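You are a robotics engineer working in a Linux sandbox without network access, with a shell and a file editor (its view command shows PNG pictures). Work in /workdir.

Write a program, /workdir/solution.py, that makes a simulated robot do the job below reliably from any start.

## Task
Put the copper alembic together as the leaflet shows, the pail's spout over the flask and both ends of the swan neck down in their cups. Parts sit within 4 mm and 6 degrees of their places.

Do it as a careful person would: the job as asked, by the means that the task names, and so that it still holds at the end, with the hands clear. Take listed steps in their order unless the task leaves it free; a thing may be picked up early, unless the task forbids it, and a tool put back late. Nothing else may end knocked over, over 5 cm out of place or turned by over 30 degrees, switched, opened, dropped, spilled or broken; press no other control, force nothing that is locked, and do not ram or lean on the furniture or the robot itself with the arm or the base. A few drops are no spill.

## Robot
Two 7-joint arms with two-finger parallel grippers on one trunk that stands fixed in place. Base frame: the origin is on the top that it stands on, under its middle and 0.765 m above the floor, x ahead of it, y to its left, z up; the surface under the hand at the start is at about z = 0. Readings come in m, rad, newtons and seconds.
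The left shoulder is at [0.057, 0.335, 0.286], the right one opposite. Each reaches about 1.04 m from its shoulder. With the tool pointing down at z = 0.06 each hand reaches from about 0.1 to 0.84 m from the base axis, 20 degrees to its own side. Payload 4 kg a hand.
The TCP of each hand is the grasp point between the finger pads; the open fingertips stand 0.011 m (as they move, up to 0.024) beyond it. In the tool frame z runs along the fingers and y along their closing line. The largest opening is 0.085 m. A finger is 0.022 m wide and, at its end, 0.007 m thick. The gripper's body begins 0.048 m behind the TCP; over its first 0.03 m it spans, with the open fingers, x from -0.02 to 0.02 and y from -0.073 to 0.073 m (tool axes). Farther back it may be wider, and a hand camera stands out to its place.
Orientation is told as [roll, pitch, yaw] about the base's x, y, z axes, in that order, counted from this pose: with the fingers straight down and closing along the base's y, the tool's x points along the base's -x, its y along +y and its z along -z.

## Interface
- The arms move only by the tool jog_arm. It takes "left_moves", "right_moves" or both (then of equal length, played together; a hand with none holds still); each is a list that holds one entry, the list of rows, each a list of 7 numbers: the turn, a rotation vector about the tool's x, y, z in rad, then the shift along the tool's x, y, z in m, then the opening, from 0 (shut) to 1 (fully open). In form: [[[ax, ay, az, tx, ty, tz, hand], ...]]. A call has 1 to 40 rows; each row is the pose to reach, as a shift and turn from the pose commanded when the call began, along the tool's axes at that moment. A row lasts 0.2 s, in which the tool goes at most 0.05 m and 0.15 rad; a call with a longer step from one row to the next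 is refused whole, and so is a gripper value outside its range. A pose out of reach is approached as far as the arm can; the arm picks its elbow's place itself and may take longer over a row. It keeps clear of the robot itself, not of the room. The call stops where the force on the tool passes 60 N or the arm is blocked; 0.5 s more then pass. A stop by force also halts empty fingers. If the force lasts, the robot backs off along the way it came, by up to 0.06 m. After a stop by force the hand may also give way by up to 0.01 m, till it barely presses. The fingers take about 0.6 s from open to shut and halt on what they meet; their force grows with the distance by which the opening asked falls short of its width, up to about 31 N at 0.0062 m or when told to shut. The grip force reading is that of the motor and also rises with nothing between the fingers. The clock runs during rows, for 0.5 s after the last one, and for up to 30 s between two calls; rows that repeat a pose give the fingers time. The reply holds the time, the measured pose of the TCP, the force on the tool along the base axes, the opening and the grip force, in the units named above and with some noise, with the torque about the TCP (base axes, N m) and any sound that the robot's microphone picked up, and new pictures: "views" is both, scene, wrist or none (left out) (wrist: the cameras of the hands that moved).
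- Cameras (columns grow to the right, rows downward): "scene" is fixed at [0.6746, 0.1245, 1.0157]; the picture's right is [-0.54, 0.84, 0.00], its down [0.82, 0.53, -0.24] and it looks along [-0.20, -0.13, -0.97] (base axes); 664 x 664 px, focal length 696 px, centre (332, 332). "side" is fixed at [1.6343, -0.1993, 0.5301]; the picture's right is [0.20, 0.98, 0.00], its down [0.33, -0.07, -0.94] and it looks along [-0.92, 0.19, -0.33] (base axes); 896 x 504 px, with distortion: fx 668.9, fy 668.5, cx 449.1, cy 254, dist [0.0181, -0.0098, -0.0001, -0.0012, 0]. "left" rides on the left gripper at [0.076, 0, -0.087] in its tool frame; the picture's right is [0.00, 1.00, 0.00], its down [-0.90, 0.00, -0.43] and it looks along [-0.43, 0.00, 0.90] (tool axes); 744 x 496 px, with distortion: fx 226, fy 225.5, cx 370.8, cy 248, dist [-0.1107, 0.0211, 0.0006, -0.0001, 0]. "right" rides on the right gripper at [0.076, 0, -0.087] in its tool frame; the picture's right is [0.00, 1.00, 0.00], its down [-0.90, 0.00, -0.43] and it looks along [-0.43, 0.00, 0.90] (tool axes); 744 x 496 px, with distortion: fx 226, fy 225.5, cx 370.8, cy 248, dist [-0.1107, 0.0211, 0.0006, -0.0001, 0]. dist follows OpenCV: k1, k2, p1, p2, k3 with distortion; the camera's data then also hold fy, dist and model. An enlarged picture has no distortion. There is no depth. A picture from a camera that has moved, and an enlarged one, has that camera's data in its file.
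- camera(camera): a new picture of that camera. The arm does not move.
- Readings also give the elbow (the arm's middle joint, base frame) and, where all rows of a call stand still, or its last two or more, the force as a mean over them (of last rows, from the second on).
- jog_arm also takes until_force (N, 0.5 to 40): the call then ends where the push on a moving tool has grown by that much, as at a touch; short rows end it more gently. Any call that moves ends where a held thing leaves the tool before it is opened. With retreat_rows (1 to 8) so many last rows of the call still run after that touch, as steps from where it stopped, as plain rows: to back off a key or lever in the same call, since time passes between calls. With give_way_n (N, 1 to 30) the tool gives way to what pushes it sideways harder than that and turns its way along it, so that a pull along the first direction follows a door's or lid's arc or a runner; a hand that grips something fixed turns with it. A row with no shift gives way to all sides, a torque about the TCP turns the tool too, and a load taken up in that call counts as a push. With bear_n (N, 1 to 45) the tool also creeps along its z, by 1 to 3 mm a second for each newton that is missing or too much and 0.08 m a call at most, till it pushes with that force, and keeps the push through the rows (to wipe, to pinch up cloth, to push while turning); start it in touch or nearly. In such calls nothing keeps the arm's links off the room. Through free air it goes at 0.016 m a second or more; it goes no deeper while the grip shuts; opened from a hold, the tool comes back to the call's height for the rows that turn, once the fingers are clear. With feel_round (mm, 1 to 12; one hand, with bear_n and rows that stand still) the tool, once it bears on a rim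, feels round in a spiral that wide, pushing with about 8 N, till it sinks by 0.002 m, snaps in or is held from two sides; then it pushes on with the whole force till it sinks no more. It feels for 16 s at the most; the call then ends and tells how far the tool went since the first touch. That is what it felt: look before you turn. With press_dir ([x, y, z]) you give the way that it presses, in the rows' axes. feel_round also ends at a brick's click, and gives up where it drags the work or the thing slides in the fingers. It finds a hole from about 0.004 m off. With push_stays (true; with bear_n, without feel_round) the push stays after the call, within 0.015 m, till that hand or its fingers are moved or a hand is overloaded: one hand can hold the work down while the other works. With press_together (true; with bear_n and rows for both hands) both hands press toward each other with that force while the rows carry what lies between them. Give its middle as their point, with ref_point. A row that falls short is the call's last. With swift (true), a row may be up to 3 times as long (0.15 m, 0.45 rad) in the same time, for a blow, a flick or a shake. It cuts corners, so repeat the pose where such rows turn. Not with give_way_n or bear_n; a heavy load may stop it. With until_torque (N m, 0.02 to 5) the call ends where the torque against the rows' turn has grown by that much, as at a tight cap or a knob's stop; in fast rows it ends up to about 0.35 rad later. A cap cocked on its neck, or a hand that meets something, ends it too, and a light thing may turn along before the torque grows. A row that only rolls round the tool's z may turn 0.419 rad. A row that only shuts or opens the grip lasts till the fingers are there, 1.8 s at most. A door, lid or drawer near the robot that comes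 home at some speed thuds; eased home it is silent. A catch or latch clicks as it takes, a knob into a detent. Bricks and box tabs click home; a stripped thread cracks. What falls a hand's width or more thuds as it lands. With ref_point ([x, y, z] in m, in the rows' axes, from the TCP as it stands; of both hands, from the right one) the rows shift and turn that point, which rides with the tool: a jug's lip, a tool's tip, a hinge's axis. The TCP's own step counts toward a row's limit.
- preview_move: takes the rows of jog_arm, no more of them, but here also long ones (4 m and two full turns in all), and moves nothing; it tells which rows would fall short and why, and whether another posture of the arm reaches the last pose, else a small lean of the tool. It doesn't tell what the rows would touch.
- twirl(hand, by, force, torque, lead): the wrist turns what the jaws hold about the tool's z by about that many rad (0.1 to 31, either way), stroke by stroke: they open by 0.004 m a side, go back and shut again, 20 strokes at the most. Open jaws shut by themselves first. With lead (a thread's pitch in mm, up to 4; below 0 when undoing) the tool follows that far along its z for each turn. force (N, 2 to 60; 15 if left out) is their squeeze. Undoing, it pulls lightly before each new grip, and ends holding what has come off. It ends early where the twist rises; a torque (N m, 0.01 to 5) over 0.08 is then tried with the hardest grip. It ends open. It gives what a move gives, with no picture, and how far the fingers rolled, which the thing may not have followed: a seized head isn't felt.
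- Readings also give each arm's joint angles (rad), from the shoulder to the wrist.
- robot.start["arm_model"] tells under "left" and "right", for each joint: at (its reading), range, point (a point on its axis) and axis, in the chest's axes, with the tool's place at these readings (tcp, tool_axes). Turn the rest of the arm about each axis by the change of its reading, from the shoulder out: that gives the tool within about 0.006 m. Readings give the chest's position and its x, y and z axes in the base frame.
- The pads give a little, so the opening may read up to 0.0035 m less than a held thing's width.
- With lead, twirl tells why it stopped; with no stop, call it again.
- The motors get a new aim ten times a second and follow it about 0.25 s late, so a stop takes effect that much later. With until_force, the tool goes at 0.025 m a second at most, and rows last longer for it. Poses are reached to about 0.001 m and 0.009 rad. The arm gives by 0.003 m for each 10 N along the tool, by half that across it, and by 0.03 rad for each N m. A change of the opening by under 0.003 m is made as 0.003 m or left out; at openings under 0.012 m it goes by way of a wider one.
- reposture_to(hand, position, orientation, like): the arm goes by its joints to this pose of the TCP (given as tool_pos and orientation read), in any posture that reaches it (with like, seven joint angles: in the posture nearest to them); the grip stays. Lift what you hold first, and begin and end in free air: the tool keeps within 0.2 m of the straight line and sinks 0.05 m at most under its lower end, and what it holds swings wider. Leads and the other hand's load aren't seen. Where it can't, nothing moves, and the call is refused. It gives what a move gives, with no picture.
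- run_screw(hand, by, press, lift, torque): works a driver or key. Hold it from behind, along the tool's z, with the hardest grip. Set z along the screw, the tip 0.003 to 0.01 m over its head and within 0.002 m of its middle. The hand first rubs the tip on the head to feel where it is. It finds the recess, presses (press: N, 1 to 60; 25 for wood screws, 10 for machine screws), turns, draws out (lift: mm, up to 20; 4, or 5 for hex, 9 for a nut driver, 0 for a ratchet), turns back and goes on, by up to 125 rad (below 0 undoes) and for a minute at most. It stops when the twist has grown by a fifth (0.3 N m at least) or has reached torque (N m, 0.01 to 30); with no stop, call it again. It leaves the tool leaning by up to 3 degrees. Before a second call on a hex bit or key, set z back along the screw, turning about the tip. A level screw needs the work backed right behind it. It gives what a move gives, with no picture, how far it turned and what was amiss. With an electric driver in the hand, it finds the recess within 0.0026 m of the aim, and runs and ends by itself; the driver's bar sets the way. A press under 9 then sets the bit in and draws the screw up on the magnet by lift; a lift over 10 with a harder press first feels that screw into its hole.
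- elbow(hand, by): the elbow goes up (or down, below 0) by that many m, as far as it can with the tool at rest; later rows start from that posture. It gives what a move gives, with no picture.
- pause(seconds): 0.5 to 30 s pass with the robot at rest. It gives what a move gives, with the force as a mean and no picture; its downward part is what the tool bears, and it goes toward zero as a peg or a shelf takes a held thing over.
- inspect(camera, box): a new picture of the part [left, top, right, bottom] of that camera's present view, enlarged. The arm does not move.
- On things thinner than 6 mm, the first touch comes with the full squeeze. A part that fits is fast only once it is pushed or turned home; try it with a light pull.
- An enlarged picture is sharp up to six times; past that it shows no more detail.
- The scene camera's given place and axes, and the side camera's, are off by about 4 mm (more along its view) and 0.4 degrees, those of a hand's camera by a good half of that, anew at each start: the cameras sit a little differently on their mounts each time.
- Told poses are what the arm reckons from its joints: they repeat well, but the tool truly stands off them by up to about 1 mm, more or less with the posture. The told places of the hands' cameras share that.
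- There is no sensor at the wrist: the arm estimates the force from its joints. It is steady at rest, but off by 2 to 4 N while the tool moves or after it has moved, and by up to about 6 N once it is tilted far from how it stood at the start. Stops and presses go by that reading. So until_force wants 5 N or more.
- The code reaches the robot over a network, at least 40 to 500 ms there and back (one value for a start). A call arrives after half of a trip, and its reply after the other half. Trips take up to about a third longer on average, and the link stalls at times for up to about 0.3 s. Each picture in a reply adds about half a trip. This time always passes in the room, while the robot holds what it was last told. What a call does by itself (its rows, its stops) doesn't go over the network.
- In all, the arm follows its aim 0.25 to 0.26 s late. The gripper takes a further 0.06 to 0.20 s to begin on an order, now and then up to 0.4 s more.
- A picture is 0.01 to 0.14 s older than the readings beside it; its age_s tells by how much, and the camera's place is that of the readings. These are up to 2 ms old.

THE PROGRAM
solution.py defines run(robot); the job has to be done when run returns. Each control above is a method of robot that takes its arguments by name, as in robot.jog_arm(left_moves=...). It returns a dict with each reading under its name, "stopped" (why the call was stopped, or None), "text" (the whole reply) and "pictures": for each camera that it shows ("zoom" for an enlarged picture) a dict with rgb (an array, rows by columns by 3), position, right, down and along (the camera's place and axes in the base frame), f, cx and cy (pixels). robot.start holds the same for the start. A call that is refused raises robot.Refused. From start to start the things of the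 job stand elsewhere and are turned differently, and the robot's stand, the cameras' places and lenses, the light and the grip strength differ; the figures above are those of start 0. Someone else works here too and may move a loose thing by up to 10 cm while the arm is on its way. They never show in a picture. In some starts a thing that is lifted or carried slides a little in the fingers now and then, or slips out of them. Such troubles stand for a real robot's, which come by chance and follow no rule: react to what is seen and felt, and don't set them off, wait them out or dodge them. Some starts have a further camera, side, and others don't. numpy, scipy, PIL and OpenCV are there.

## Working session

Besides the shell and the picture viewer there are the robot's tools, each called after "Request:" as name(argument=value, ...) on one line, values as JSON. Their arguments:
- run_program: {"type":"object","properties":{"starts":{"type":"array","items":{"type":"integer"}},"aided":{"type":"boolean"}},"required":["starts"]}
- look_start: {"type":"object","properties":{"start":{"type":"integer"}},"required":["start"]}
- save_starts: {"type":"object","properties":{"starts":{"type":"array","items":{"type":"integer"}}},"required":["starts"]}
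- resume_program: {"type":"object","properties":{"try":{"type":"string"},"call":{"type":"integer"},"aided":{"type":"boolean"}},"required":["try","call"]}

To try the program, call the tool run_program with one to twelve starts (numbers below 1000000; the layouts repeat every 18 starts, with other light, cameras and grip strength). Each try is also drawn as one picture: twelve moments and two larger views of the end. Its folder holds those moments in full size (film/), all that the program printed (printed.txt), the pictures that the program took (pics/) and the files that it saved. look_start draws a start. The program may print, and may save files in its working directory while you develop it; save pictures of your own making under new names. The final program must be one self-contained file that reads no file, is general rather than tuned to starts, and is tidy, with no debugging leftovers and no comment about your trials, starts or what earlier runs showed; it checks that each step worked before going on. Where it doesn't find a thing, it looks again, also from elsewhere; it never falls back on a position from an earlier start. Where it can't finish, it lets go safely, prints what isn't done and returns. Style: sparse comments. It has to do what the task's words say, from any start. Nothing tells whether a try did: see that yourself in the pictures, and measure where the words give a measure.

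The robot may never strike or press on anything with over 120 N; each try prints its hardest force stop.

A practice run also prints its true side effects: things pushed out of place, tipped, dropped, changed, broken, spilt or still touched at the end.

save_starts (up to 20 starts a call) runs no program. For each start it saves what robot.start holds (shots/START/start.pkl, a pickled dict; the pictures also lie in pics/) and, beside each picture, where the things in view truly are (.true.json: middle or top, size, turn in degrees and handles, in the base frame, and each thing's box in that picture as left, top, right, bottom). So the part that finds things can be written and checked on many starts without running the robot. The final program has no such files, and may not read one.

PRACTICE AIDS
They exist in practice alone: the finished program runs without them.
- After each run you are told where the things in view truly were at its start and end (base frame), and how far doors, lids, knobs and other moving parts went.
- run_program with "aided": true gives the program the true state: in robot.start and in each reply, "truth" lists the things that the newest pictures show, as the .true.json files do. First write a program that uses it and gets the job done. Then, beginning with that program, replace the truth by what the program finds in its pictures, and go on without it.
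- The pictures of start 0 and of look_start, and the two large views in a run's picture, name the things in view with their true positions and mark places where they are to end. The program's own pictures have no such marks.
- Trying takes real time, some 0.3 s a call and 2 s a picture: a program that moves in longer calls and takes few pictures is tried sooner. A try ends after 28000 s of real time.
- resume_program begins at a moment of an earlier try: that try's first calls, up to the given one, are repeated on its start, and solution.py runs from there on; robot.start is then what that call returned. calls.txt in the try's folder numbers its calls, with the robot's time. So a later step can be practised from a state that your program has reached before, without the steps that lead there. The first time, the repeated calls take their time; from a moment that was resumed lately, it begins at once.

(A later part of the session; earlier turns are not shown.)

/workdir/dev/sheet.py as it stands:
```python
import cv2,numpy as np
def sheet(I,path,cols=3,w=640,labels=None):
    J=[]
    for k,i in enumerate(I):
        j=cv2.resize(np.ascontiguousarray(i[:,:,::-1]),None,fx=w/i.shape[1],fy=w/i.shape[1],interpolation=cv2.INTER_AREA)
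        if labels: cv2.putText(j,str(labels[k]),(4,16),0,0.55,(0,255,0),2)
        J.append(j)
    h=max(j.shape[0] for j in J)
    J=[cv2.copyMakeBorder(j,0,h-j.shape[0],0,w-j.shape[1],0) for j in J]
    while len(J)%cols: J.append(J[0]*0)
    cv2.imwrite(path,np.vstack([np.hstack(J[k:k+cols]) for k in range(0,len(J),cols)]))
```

View /workdir/view/s1.png

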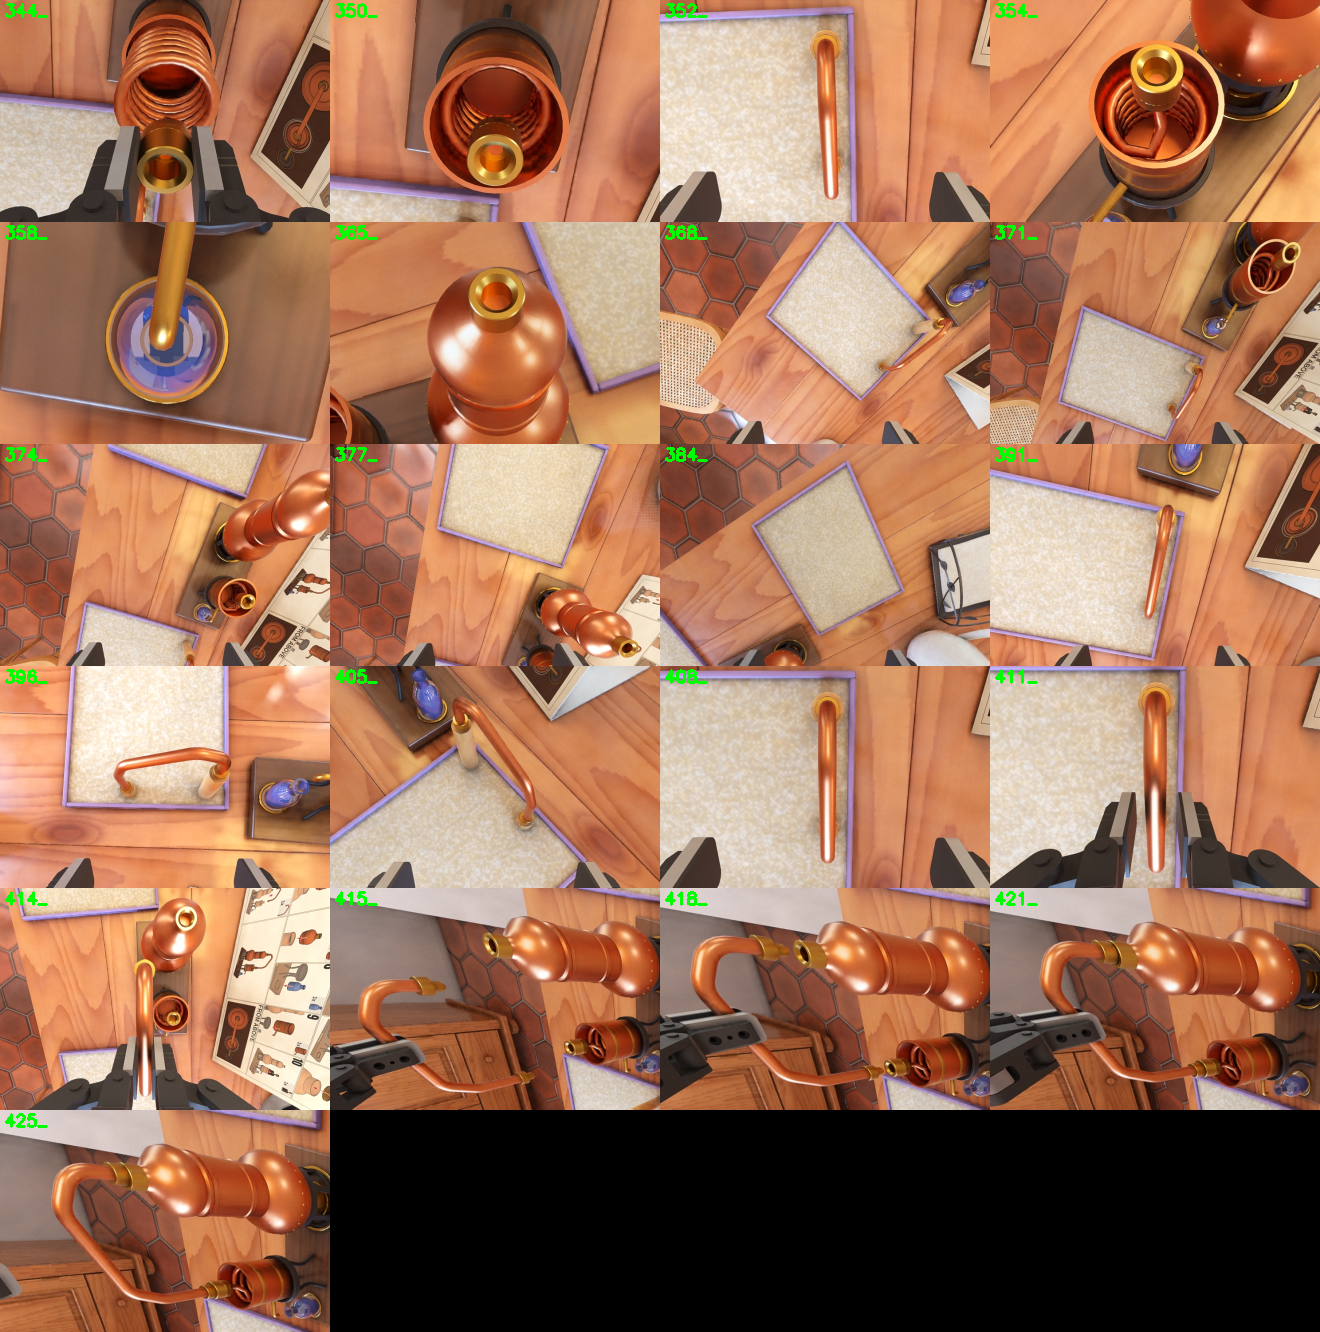

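Request:
run_program(starts=[106,107,108,109,110,111,112,113,114,115])

```text
start 106: the program ran to its end; ended at 620 s after 302 calls; force stops 0; side effects: none; picture: runs/035_start106/film.png
truly, at the start (base frame, m): alembic stand middle [0.499, -0.049, 0.049], turned 134.0 degrees; spirit burner middle [0.733, 0.055, 0.02], turned -178.0 degrees; onion helmet middle [0.678, -0.163, 0.042], turned 134.0 degrees; iron brazier ring middle [0.88, -0.085, 0.037], turned -124.0 degrees; lavender column middle [0.754, -0.257, 0.038], turned 67.0 degrees; copper boiler middle [0.821, -0.179, 0.052], turned 134.0 degrees; swan neck middle [0.345, 0.141, 0.075], turned 134.0 degrees; brass sieve middle [0.656, -0.007, 0.015], turned -57.0 degrees; cooling coil middle [0.44, 0.185, 0.061], turned -137.0 degrees; cooling pail middle [0.429, 0.345, 0.046], turned -107.0 degrees; blue glass flask middle [0.334, 0.264, 0.036], turned 110.0 degrees; alembic leaflet middle [0.359, -0.21, 0.133], turned 133.0 degrees; alembic part tray middle [0.414, 0.249, 0.043], turned 134.0 degrees; flower bunch middle [0.641, -0.456, 0.254], turned 45.0 degrees; flower jug middle [0.668, -0.458, 0.101], turned -5.0 degrees
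truly, at the end (base frame, m): alembic stand middle [0.499, -0.049, 0.049], turned 134.0 degrees; spirit burner middle [0.547, -0.098, 0.038], turned -179.0 degrees; onion helmet middle [0.547, -0.098, 0.229], turned 133.0 degrees; iron brazier ring middle [0.547, -0.098, 0.047], turned -166.0 degrees; lavender column middle [0.547, -0.098, 0.175], turned 67.0 degrees; copper boiler middle [0.546, -0.098, 0.111], turned 148.0 degrees; swan neck middle [0.508, -0.059, 0.251], turned 135.0 degrees; brass sieve middle [0.546, -0.098, 0.148], turned -57.0 degrees; cooling coil middle [0.469, -0.019, 0.147], turned 136.0 degrees; cooling pail middle [0.458, -0.007, 0.13], turned 134.0 degrees; blue glass flask middle [0.428, 0.024, 0.046], turned 109.0 degrees; alembic leaflet middle [0.359, -0.21, 0.133], turned 133.0 degrees; alembic part tray middle [0.414, 0.249, 0.043], turned 134.0 degrees; flower bunch middle [0.641, -0.456, 0.254], turned 45.0 degrees
The alembic is put together.

start 107: the program ran to its end; ended at 599 s after 294 calls; force stops 0; side effects: none; picture: runs/035_start107/film.png
truly, at the start (base frame, m): alembic stand middle [0.453, -0.036, 0.049], turned 132.0 degrees; spirit burner middle [0.832, -0.115, 0.028], turned 134.0 degrees; onion helmet middle [0.608, -0.163, 0.042], turned 134.0 degrees; iron brazier ring middle [0.716, -0.053, 0.037], turned -25.0 degrees; lavender column middle [0.668, -0.251, 0.038], turned 134.0 degrees; copper boiler middle [0.75, -0.179, 0.052], turned 134.0 degrees; swan neck middle [0.261, 0.128, 0.075], turned 134.0 degrees; brass sieve middle [0.7, 0.077, 0.015], turned 13.0 degrees; cooling coil middle [0.406, 0.226, 0.061], turned -40.0 degrees; cooling pail middle [0.316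, 0.341, 0.046], turned 131.0 degrees; blue glass flask middle [0.444, 0.286, 0.036], turned -1.0 degrees; alembic leaflet middle [0.258, -0.225, 0.133], turned 139.0 degrees; alembic part tray middle [0.33, 0.237, 0.043], turned 134.0 degrees; flower bunch middle [0.57, -0.456, 0.254], turned 45.0 degrees; flower jug middle [0.598, -0.458, 0.101], turned -5.0 degrees; alembic part tray middle [0.725, -0.148, 0.007], turned 134.0 degrees
truly, at the end (base frame, m): alembic stand middle [0.453, -0.036, 0.049], turned 132.0 degrees; spirit burner middle [0.499, -0.086, 0.038], turned 116.0 degrees; onion helmet middle [0.498, -0.087, 0.229], turned 133.0 degrees; iron brazier ring middle [0.499, -0.086, 0.047], turned -47.0 degrees; lavender column middle [0.498, -0.086, 0.175], turned 131.0 degrees; copper boiler middle [0.498, -0.086, 0.111], turned 146.0 degrees; swan neck middle [0.461, -0.046, 0.251], turned 132.0 degrees; brass sieve middle [0.498, -0.086, 0.148], turned 11.0 degrees; cooling coil middle [0.424, -0.004, 0.147], turned 134.0 degrees; cooling pail middle [0.413, 0.008, 0.13], turned 133.0 degrees; blue glass flask middle [0.385, 0.039, 0.046], turned 11.0 degrees; alembic leaflet middle [0.258, -0.225, 0.133], turned 139.0 degrees; flower bunch middle [0.57, -0.456, 0.254], turned 45.0 degrees; alembic part tray middle [0.33, 0.237, 0.043], turned 134.0 degrees
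truly, parts that move: giftbox right inner wall turns from 90 (shut) to 0 (open) degrees: 0 at the start, 0 to 0 on the way, 0 at the end
The alembic is put together.

start 108: the program ran to its end; ended at 671 s after 296 calls; force stops 0; side effects: none; picture: runs/035_start108/film.png
truly, at the start (base frame, m): alembic stand middle [0.459, -0.029, 0.049], turned 134.0 degrees; spirit burner middle [0.832, -0.115, 0.028], turned 134.0 degrees; onion helmet middle [0.608, -0.163, 0.042], turned 134.0 degrees; iron brazier ring middle [0.607, 0.017, 0.029], turned -163.0 degrees; lavender column middle [0.668, -0.251, 0.038], turned 134.0 degrees; copper boiler middle [0.75, -0.179, 0.052], turned 134.0 degrees; swan neck middle [0.274, 0.141, 0.075], turned 134.0 degrees; brass sieve middle [0.702, 0.076, 0.015], turned -84.0 degrees; cooling coil middle [0.338, 0.187, 0.061], turned 111.0 degrees; cooling pail middle [0.418, 0.312, 0.046], turned 152.0 degrees; blue glass flask middle [0.292, 0.291, 0.036], turned -31.0 degrees; flower bunch middle [0.57, -0.456, 0.254], turned 45.0 degrees; alembic leaflet middle [0.279, -0.218, 0.133], turned 137.0 degrees; flower jug middle [0.598, -0.458, 0.101], turned -5.0 degrees; alembic part tray middle [0.344, 0.249, 0.043], turned 134.0 degrees; alembic part tray middle [0.725, -0.148, 0.007], turned 134.0 degrees
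truly, at the end (base frame, m): alembic stand middle [0.459, -0.029, 0.049], turned 134.0 degrees; spirit burner middle [0.506, -0.078, 0.038], turned 177.0 degrees; onion helmet middle [0.507, -0.078, 0.229], turned 133.0 degrees; iron brazier ring middle [0.507, -0.079, 0.047], turned -167.0 degrees; lavender column middle [0.507, -0.079, 0.175], turned 132.0 degrees; copper boiler middle [0.506, -0.079, 0.111], turned 147.0 degrees; swan neck middle [0.468, -0.039, 0.251], turned 134.0 degrees; brass sieve middle [0.506, -0.079, 0.148], turned -85.0 degrees; cooling coil middle [0.429, 0.001, 0.147], turned 140.0 degrees; cooling pail middle [0.418, 0.013, 0.13], turned 134.0 degrees; blue glass flask middle [0.388, 0.044, 0.046], turned 42.0 degrees; alembic leaflet middle [0.279, -0.218, 0.133], turned 137.0 degrees; flower bunch middle [0.57, -0.456, 0.254], turned 45.0 degrees; alembic part tray middle [0.344, 0.249, 0.043], turned 134.0 degrees
The alembic is put together.

start 109: the program ran to its end; ended at 559 s after 278 calls; force stops 0; side effects: none; picture: runs/035_start109/film.png
truly, at the start (base frame, m): alembic stand middle [0.49, -0.068, 0.049], turned 139.0 degrees; spirit burner middle [0.867, -0.15, 0.028], turned 134.0 degrees; onion helmet middle [0.643, -0.199, 0.042], turned 134.0 degrees; iron brazier ring middle [0.787, -0.074, 0.037], turned 134.0 degrees; lavender column middle [0.72, -0.298, 0.038], turned 71.0 degrees; copper boiler middle [0.786, -0.214, 0.052], turned 134.0 degrees; swan neck middle [0.31, 0.105, 0.075], turned 134.0 degrees; brass sieve middle [0.686, -0.016, 0.015], turned 9.0 degrees; cooling coil middle [0.299, 0.223, 0.061], turned -85.0 degrees; cooling pail middle [0.449, 0.303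, 0.046], turned -45.0 degrees; blue glass flask middle [0.465, 0.202, 0.036], turned -150.0 degrees; alembic leaflet middle [0.292, -0.255, 0.133], turned 117.0 degrees; flower bunch middle [0.606, -0.491, 0.254], turned 45.0 degrees; alembic part tray middle [0.379, 0.213, 0.043], turned 134.0 degrees; flower jug middle [0.633, -0.493, 0.101], turned -5.0 degrees; alembic part tray middle [0.76, -0.183, 0.007], turned 134.0 degrees
truly, at the end (base frame, m): alembic stand middle [0.49, -0.068, 0.049], turned 139.0 degrees; spirit burner middle [0.542, -0.113, 0.038], turned 122.0 degrees; onion helmet middle [0.543, -0.112, 0.229], turned 137.0 degrees; iron brazier ring middle [0.542, -0.112, 0.047], turned 138.0 degrees; lavender column middle [0.543, -0.112, 0.175], turned 60.0 degrees; copper boiler middle [0.542, -0.112, 0.111], turned 138.0 degrees; swan neck middle [0.501, -0.076, 0.251], turned 140.0 degrees; brass sieve middle [0.541, -0.112, 0.148], turned 13.0 degrees; cooling coil middle [0.458, -0.04, 0.147], turned 140.0 degrees; cooling pail middle [0.446, -0.029, 0.13], turned 138.0 degrees; blue glass flask middle [0.414, -0.001, 0.046], turned -161.0 degrees; alembic leaflet middle [0.292, -0.255, 0.133], turned 117.0 degrees; flower bunch middle [0.606, -0.491, 0.254], turned 45.0 degrees; alembic part tray middle [0.379, 0.213, 0.043], turned 134.0 degrees
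The alembic is put together.

start 110: the program ran to its end; ended at 1254 s after 538 calls; force stops 0; side effects: none; picture: runs/035_start110/film.png
truly, at the start (base frame, m): alembic stand middle [0.44, -0.042, 0.049], turned 135.0 degrees; spirit burner middle [0.749, -0.055, 0.028], turned -175.0 degrees; onion helmet middle [0.623, -0.156, 0.042], turned 133.0 degrees; iron brazier ring middle [0.707, 0.053, 0.029], turned -149.0 degrees; lavender column middle [0.682, -0.244, 0.038], turned 133.0 degrees; copper boiler middle [0.765, -0.174, 0.052], turned 133.0 degrees; swan neck middle [0.276, 0.139, 0.075], turned 134.0 degrees; brass sieve middle [0.591, -0.039, 0.015], turned 126.0 degrees; cooling coil middle [0.283, 0.308, 0.061], turned -32.0 degrees; cooling pail middle [0.454, 0.257, 0.046], turned 147.0 degrees; blue glass flask middle [0.358, 0.218, 0.036], turned 154.0 degrees; alembic leaflet middle [0.271, -0.212, 0.133], turned 139.0 degrees; flower bunch middle [0.57, -0.456, 0.254], turned 45.0 degrees; alembic part tray middle [0.345, 0.247, 0.043], turned 134.0 degrees; flower jug middle [0.598, -0.458, 0.101], turned -5.0 degrees
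truly, at the end (base frame, m): alembic stand middle [0.44, -0.042, 0.049], turned 135.0 degrees; spirit burner middle [0.488, -0.089, 0.038], turned -175.0 degrees; onion helmet middle [0.489, -0.089, 0.229], turned 136.0 degrees; iron brazier ring middle [0.487, -0.09, 0.047], turned -165.0 degrees; lavender column middle [0.488, -0.089, 0.175], turned 178.0 degrees; copper boiler middle [0.488, -0.09, 0.111], turned 130.0 degrees; swan neck middle [0.448, -0.05, 0.251], turned 137.0 degrees; brass sieve middle [0.487, -0.089, 0.148], turned 127.0 degrees; cooling coil middle [0.408, -0.012, 0.147], turned 136.0 degrees; cooling pail middle [0.397, 0.0, 0.13], turned 135.0 degrees; blue glass flask middle [0.368, 0.031, 0.046], turned 137.0 degrees; alembic leaflet middle [0.271, -0.212, 0.133], turned 139.0 degrees; flower bunch middle [0.57, -0.456, 0.254], turned 45.0 degrees; alembic part tray middle [0.345, 0.247, 0.043], turned 134.0 degrees
Setback: the brazier is not where it was.
Setback: the right arm did not arrive (stopped in row 9 (right hand): the held thing left the tool; the commanded pose is now the measured one).
Setback: the left arm did not arrive (stopped in row 9 (left hand): the held thing left the tool; the commanded pose is now the measured one).
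The alembic is put together.

start 111: the program ran to its end; ended at 621 s after 302 calls; force stops 0; side effects: none; picture: runs/035_start111/film.png
truly, at the start (base frame, m): alembic stand middle [0.44, -0.04, 0.049], turned 135.0 degrees; spirit burner middle [0.839, -0.104, 0.028], turned 135.0 degrees; onion helmet middle [0.616, -0.159, 0.042], turned 135.0 degrees; iron brazier ring middle [0.7, 0.096, 0.029], turned -83.0 degrees; lavender column middle [0.679, -0.244, 0.038], turned 135.0 degrees; copper boiler middle [0.759, -0.17, 0.052], turned 135.0 degrees; swan neck middle [0.274, 0.141, 0.075], turned 134.0 degrees; brass sieve middle [0.627, 0.0, 0.015], turned 14.0 degrees; cooling coil middle [0.346, 0.141, 0.061], turned 45.0 degrees; cooling pail middle [0.394, 0.279, 0.046], turned -45.0 degrees; blue glass flask middle [0.31, 0.329, 0.036], turned 115.0 degrees; flower bunch middle [0.57, -0.456, 0.254], turned 45.0 degrees; alembic part tray middle [0.344, 0.249, 0.043], turned 134.0 degrees; flower jug middle [0.598, -0.458, 0.101], turned -5.0 degrees; teapot lid middle [0.675, -0.796, 0.146], turned 45.0 degrees; teapot middle [0.68, -0.791, 0.074], turned 41.0 degrees
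truly, at the end (base frame, m): alembic stand middle [0.44, -0.04, 0.049], turned 135.0 degrees; spirit burner middle [0.488, -0.089, 0.038], turned 165.0 degrees; onion helmet middle [0.488, -0.087, 0.229], turned 136.0 degrees; iron brazier ring middle [0.489, -0.088, 0.047], turned -105.0 degrees; lavender column middle [0.489, -0.087, 0.175], turned -179.0 degrees; copper boiler middle [0.488, -0.087, 0.111], turned 136.0 degrees; swan neck middle [0.449, -0.047, 0.251], turned 135.0 degrees; brass sieve middle [0.488, -0.088, 0.148], turned 14.0 degrees; cooling coil middle [0.409, -0.007, 0.147], turned 137.0 degrees; cooling pail middle [0.398, 0.003, 0.13], turned 135.0 degrees; blue glass flask middle [0.367, 0.032, 0.046], turned -36.0 degrees; alembic leaflet middle [0.296, -0.17, 0.133], turned 134.0 degrees; flower bunch middle [0.57, -0.456, 0.254], turned 45.0 degrees; alembic part tray middle [0.344, 0.249, 0.043], turned 134.0 degrees
The alembic is put together.

start 112: the program ran to its end; ended at 650 s after 325 calls; force stops 0; side effects: none; picture: runs/035_start112/film.png
truly, at the start (base frame, m): alembic stand middle [0.526, -0.036, 0.049], turned 137.0 degrees; spirit burner middle [0.902, -0.115, 0.028], turned 134.0 degrees; onion helmet middle [0.678, -0.163, 0.042], turned 134.0 degrees; iron brazier ring middle [0.823, -0.039, 0.037], turned 134.0 degrees; lavender column middle [0.739, -0.251, 0.038], turned 134.0 degrees; copper boiler middle [0.821, -0.179, 0.052], turned 134.0 degrees; swan neck middle [0.349, 0.132, 0.075], turned 137.0 degrees; brass sieve middle [0.705, 0.037, 0.015], turned -88.0 degrees; cooling coil middle [0.378, 0.331, 0.061], turned -59.0 degrees; cooling pail middle [0.495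, 0.212, 0.046], turned -141.0 degrees; blue glass flask middle [0.33, 0.246, 0.036], turned 29.0 degrees; flower bunch middle [0.641, -0.456, 0.254], turned 45.0 degrees; flower jug middle [0.668, -0.458, 0.101], turned -5.0 degrees; alembic part tray middle [0.413, 0.244, 0.043], turned 137.0 degrees; teapot lid middle [0.746, -0.796, 0.146], turned 45.0 degrees; teapot middle [0.751, -0.791, 0.074], turned 41.0 degrees
truly, at the end (base frame, m): alembic stand middle [0.526, -0.036, 0.049], turned 137.0 degrees; spirit burner middle [0.576, -0.082, 0.038], turned -164.0 degrees; onion helmet middle [0.577, -0.082, 0.229], turned 135.0 degrees; iron brazier ring middle [0.576, -0.082, 0.047], turned -161.0 degrees; lavender column middle [0.576, -0.082, 0.175], turned 136.0 degrees; copper boiler middle [0.576, -0.082, 0.111], turned 166.0 degrees; swan neck middle [0.536, -0.043, 0.251], turned 137.0 degrees; brass sieve middle [0.575, -0.082, 0.148], turned -87.0 degrees; cooling coil middle [0.494, -0.005, 0.147], turned 153.0 degrees; cooling pail middle [0.482, 0.005, 0.13], turned 137.0 degrees; blue glass flask middle [0.451, 0.035, 0.046], turned 31.0 degrees; alembic leaflet middle [0.337, -0.22, 0.133], turned 130.0 degrees; alembic part tray middle [0.413, 0.244, 0.043], turned 137.0 degrees; flower bunch middle [0.641, -0.456, 0.254], turned 45.0 degrees
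truly, parts that move: giftbox right front ear turns from 90 (shut) to 0 (open) degrees: 0 at the start, 0 to 0 on the way, 0 at the end; giftbox right back ear turns from 90 (shut) to 0 (open) degrees: 0 at the start, 0 to 0 on the way, 0 at the end; giftbox right inner wall turns from 90 (shut) to 0 (open) degrees: 0 at the start, 0 to 0 on the way, 0 at the end; giftbox right wall top turns from 90 (shut) to 0 (open) degrees: 0 at the start, 0 to 0 on the way, 0 at the end
The alembic is put together.

start 113: the program ran to its end; ended at 651 s after 322 calls; force stops 0; side effects: none; picture: runs/035_start113/film.png
truly, at the start (base frame, m): alembic stand middle [0.511, -0.04, 0.049], turned 135.0 degrees; spirit burner middle [0.711, 0.032, 0.02], turned 54.0 degrees; onion helmet middle [0.678, -0.163, 0.042], turned 134.0 degrees; iron brazier ring middle [0.823, -0.039, 0.037], turned 134.0 degrees; lavender column middle [0.759, -0.257, 0.038], turned 64.0 degrees; copper boiler middle [0.821, -0.179, 0.052], turned 134.0 degrees; swan neck middle [0.345, 0.141, 0.075], turned 134.0 degrees; brass sieve middle [0.767, 0.089, 0.015], turned 171.0 degrees; cooling coil middle [0.335, 0.228, 0.061], turned -149.0 degrees; cooling pail middle [0.459, 0.293, 0.046], turned -57.0 degrees; blue glass flask middle [0.364, 0.323, 0.036], turned -104.0 degrees; alembic leaflet middle [0.358, -0.21, 0.133], turned 127.0 degrees; alembic part tray middle [0.414, 0.249, 0.043], turned 134.0 degrees; flower bunch middle [0.641, -0.456, 0.254], turned 45.0 degrees; flower jug middle [0.668, -0.458, 0.101], turned -5.0 degrees
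truly, at the end (base frame, m): alembic stand middle [0.511, -0.04, 0.049], turned 135.0 degrees; spirit burner middle [0.558, -0.087, 0.038], turned 54.0 degrees; onion helmet middle [0.56, -0.087, 0.229], turned 133.0 degrees; iron brazier ring middle [0.559, -0.088, 0.047], turned -165.0 degrees; lavender column middle [0.56, -0.087, 0.175], turned 64.0 degrees; copper boiler middle [0.559, -0.087, 0.111], turned 148.0 degrees; swan neck middle [0.521, -0.048, 0.251], turned 135.0 degrees; brass sieve middle [0.559, -0.088, 0.148], turned 171.0 degrees; cooling coil middle [0.48, -0.009, 0.147], turned 136.0 degrees; cooling pail middle [0.468, 0.003, 0.13], turned 135.0 degrees; blue glass flask middle [0.439, 0.032, 0.046], turned -104.0 degrees; alembic leaflet middle [0.358, -0.21, 0.133], turned 127.0 degrees; alembic part tray middle [0.414, 0.249, 0.043], turned 134.0 degrees; flower bunch middle [0.641, -0.456, 0.254], turned 45.0 degrees
truly, parts that move: giftbox right inner wall turns from 90 (shut) to 0 (open) degrees: 0 at the start, 0 to 0 on the way, 0 at the end
The alembic is put together.

start 114: the program ran to its end; ended at 797 s after 380 calls; force stops 0; side effects: none; picture: runs/035_start114/film.png
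truly, at the start (base frame, m): alembic stand middle [0.475, -0.075, 0.049], turned 135.0 degrees; spirit burner middle [0.699, 0.023, 0.02], turned 150.0 degrees; onion helmet middle [0.655, -0.192, 0.042], turned 136.0 degrees; iron brazier ring middle [0.795, -0.064, 0.037], turned 136.0 degrees; lavender column middle [0.645, -0.052, 0.03], turned -54.0 degrees; copper boiler middle [0.798, -0.204, 0.052], turned 136.0 degrees; swan neck middle [0.31, 0.105, 0.075], turned 134.0 degrees; brass sieve middle [0.843, -0.126, 0.023], turned -133.0 degrees; cooling coil middle [0.394, 0.107, 0.061], turned 42.0 degrees; cooling pail middle [0.425, 0.286, 0.046], turned 76.0 degrees; blue glass flask middle [0.487, 0.22, 0.036], turned -60.0 degrees; alembic leaflet middle [0.282, -0.253, 0.133], turned 146.0 degrees; alembic part tray middle [0.379, 0.213, 0.043], turned 134.0 degrees; flower bunch middle [0.606, -0.491, 0.254], turned 45.0 degrees; flower jug middle [0.633, -0.493, 0.101], turned -5.0 degrees
truly, at the end (base frame, m): alembic stand middle [0.475, -0.075, 0.049], turned 135.0 degrees; spirit burner middle [0.523, -0.123, 0.038], turned 96.0 degrees; onion helmet middle [0.524, -0.123, 0.229], turned 135.0 degrees; iron brazier ring middle [0.524, -0.123, 0.047], turned 134.0 degrees; lavender column middle [0.524, -0.123, 0.175], turned -54.0 degrees; copper boiler middle [0.524, -0.123, 0.111], turned 136.0 degrees; swan neck middle [0.484, -0.084, 0.251], turned 136.0 degrees; brass sieve middle [0.524, -0.123, 0.148], turned -146.0 degrees; cooling coil middle [0.445, -0.044, 0.147], turned 136.0 degrees; cooling pail middle [0.433, -0.033, 0.13], turned 136.0 degrees; blue glass flask middle [0.403, -0.003, 0.046], turned -75.0 degrees;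 alembic leaflet middle [0.282, -0.253, 0.133], turned 146.0 degrees; flower bunch middle [0.606, -0.491, 0.254], turned 45.0 degrees; alembic part tray middle [0.379, 0.213, 0.043], turned 134.0 degrees
truly, parts that move: giftbox back wall turns from 90 (shut) to 0 (open) degrees: -0 at the start, -0 to -0 on the way, -0 at the end; giftbox right outer wall turns from 90 (shut) to 0 (open) degrees: 0 at the start, 0 to 0 on the way, 0 at the end; giftbox right back ear turns from 90 (shut) to 0 (open) degrees: 0 at the start, 0 to 0 on the way, 0 at the end
Setback: the left arm did not arrive (stopped in row 5 (left hand): the held thing left the tool; the commanded pose is now the measured one).
The alembic is put together.

start 115: the program ran to its end; ended at 773 s after 342 calls; force stops 0; side effects: none; picture: runs/035_start115/film.png
truly, at the start (base frame, m): alembic stand middle [0.471, -0.008, 0.049], turned 135.0 degrees; spirit burner middle [0.716, -0.064, 0.028], turned -44.0 degrees; onion helmet middle [0.654, -0.121, 0.042], turned 135.0 degrees; iron brazier ring middle [0.796, 0.006, 0.037], turned 135.0 degrees; lavender column middle [0.699, -0.185, 0.038], turned 48.0 degrees; copper boiler middle [0.797, -0.134, 0.052], turned 135.0 degrees; swan neck middle [0.31, 0.176, 0.075], turned 134.0 degrees; brass sieve middle [0.669, 0.056, 0.015], turned 93.0 degrees; cooling coil middle [0.398, 0.199, 0.061], turned 134.0 degrees; cooling pail middle [0.429, 0.323, 0.046], turned -128.0 degrees; blue glass flask middle [0.274, 0.296, 0.036], turned -77.0 degrees; alembic leaflet middle [0.302, -0.173, 0.133], turned 141.0 degrees; alembic part tray middle [0.379, 0.284, 0.043], turned 134.0 degrees; flower bunch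 middle [0.606, -0.421, 0.254], turned 45.0 degrees; flower jug middle [0.633, -0.423, 0.101], turned -5.0 degrees
truly, at the end (base frame, m): alembic stand middle [0.471, -0.008, 0.049], turned 135.0 degrees; spirit burner middle [0.519, -0.056, 0.038], turned -44.0 degrees; onion helmet middle [0.52, -0.055, 0.229], turned 135.0 degrees; iron brazier ring middle [0.52, -0.056, 0.047], turned 136.0 degrees; lavender column middle [0.519, -0.055, 0.175], turned 78.0 degrees; copper boiler middle [0.519, -0.055, 0.111], turned 150.0 degrees; swan neck middle [0.48, -0.016, 0.251], turned 136.0 degrees; brass sieve middle [0.52, -0.054, 0.148], turned 63.0 degrees; cooling coil middle [0.441, 0.023, 0.147], turned 134.0 degrees; cooling pail middle [0.429, 0.034, 0.13], turned 135.0 degrees; blue glass flask middle [0.399, 0.065, 0.046], turned -3.0 degrees; alembic leaflet middle [0.302, -0.173, 0.133], turned 141.0 degrees; flower bunch middle [0.606, -0.421, 0.254], turned 45.0 degrees; alembic part tray middle [0.379, 0.284, 0.043], turned 134.0 degrees
Setback: the flask is not where it was.
The alembic is put together.
```

```bash
cd /workdir && md5sum solution.py && ls runs/035_start112/pics | wc -l && mkdir -p dev/data && for d in runs/034_* runs/035_*; do [ -d dev/data/$(basename $d) ] || cp -al $d dev/data/ ; done; ls dev/data | tr '\n' ' '; cp -r src dev/src_035; ls src; grep -n "HELIX\|\.mark\|\.ways\|swivel\|COIL" src/*.py
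```

```text
5edf6be9e67bd7c5f012d2e8b7f4ad43  solution.py
164
028_start67 028_start68 028_start69 029_start70 029_start71 029_start72 029_start73 029_start74 029_start75 030_start78 031_start70 031_start72 031_start73 031_start75 031_start80 031_start81 032_start82 032_start83 032_start84 032_start85 033_start86 033_start87 033_start88 033_start89 033_start90 033_start91 033_start92 033_start93 033_start94 033_start95 034_start100 034_start101 034_start102 034_start103 034_start104 034_start105 034_start96 034_start97 034_start98 034_start99 035_start106 035_start107 035_start108 035_start109 035_start110 035_start111 035_start112 035_start113 035_start114 035_start115 00_head.py
10_shapes.py
20_parts.py
30_fit.py
40_arm.py
50_room.py
60_find.py
70_table.py
80_job.py
src/20_parts.py:29:HELIX = Tube(helix(23, 2.5, 57, 5), 2.5)
src/20_parts.py:52:    coil=[Turned([(0, 84), (8, 84), (10, 87)] + cup(105), cup(105)[2:4]), HELIX, LEAD],
src/30_fit.py:115:def swivel(views, marks, pieces, pose, angles):
src/70_table.py:200:        elif part.mark and name != "neck":
src/70_table.py:201:            pose = swivel(views, part.mark, SHAPES[name], pose, np.radians(np.arange(0, 360 / part.ways, 4)))
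src/70_table.py:304:        ways = [Pose().spun(angle) for angle in np.linspace(0, 2 * np.pi, PARTS[name].ways, False)]
src/80_job.py:131:        pieces = [piece for piece in body_of(name) if piece is not HELIX]
src/80_job.py:135:            pose = swivel([view], part.mark, SHAPES[name], fit.pose, np.radians(np.arange(0, 360 / part.ways, 2)))
src/80_job.py:136:            fit = refine([view], pieces + part.mark, pose, TURNING)
src/80_job.py:145:        elif PARTS[name].mark and name != "neck":
src/80_job.py:159:        freedom = TURNING if PARTS[name].mark or pose.lean > 0.1 else LEVEL
```

```bash
cd /workdir && cat dev/lib.py; cat dev/i2.py; cat build.sh
```

```text
import sys,glob,pickle,json; sys.path.insert(0,'/workdir/dev')
exec(''.join(open(f).read() for f in sorted(glob.glob('/workdir/src/*.py'))))
from sheet import sheet
np.set_printoptions(precision=2,suppress=True,linewidth=200)
NAMES=dict(burner='spirit burner',brazier='iron brazier ring',boiler='copper boiler',sieve='brass sieve',column='lavender column',helmet='onion helmet',flask='blue glass flask',pail='cooling pail',coil='cooling coil',neck='swan neck',stand='alembic stand',leaflet='alembic leaflet')
def true_pose(T,n):
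    t=T[NAMES[n]]; c=np.array(t['centre']); c[2]=t['foot_top_z'][0]; a=np.radians(t['yaw'])
    if n=='pail': c-=0.016*bearing(a)
    return Pose(c,turn(UP*a))
def tcp_of(r,h): return Pose(r[h+'_tool_pos'],Rotation.from_euler('xyz',r[h+'_orientation']).as_matrix()@np.diag([-1.,1,-1]))
def draw(view,pieces,pose,im=None,k=1,col=(0,255,0),sp=1.5):
    if im is None: im=cv2.resize(view.rgb,None,fx=k,fy=k,interpolation=cv2.INTER_CUBIC)
    P,N,_=outline(view,pieces,pose,sp*MM)
    for u in (view.project(pose.out(P))+0.5)*k-0.5: cv2.circle(im,tuple(np.round(u*8).astype(int)),6,col,-1,cv2.LINE_AA,3)
    return im
def crop(view,pieces,pose,im,k=1,m=15):
    P,N,_=outline(view,pieces,pose,2*MM); U=view.project(pose.out(P))*k
    if not len(U): return im
    c=(U.min(0)+U.max(0))/2; h=(U.max(0)-U.min(0)).max()/2+m
    return cv2.getRectSubPix(im,(int(2*h),int(2*h)),tuple(c.astype(float)))
def recs(run):
    R=pickle.load(open(f'/workdir/runs/{run}/recs.pkl','rb'))
    F=[f for f in sorted(glob.glob(f'/workdir/runs/{run}/pics/*.png'),key=lambda f:int(f.split('/')[-1].split('_')[0])) if not f.split('/')[-1].startswith('000')]
    assert len(F)==len(R),(len(F),len(R))
    for r,f in zip(R,F): r['file']=f
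    return R
def pic_of(r):
    p=dict(r['pic']); p['rgb']=cv2.imread(r['file'])[:,:,::-1].copy(); return p
def view_of(r,screens=()):
    p=pic_of(r)
    if r['cam'] in('left','right'):
        t=tcp_of(r['r'],r['cam']); return View(p,t@Pose(*r['state']['lens'][r['cam']]),[(fingers(r['r'][r['cam']+'_gripper_width']),t),*screens])
    return View(p,None,screens)
from lib import *
out=[];lab=[]
for run in sys.argv[2:]:
    R=recs(run); T=R[-1]['truth'][NAMES[sys.argv[1]]]; c=np.array(T['centre']); print(T); got=[]
    for r in R[::-1]:
        if r['truth'][NAMES[sys.argv[1]]]['centre']!=T['centre'] or not r['tag'].startswith('survey'): continue
        v=view_of(r); u=v.project(c)
        if v.shows(u,50):
            h=int(0.13*v.scale(c)); got.append((r['call'],cv2.getRectSubPix(v.rgb,(2*h,2*h),tuple(u.astype(float)))))
    for k,im in got[::max(1,len(got)//4)][:4]: out.append(im); lab.append(f'{run[-2:]}:{k}')
sheet(out,'/workdir/view/i2.png',4,320,lab)
#!/bin/bash
cd /workdir; cat src/*.py > solution.py; for f in "$@"; do cat dev/$f.py >> solution.py; done; python -c "import ast;ast.parse(open('/workdir/solution.py').read())"
```

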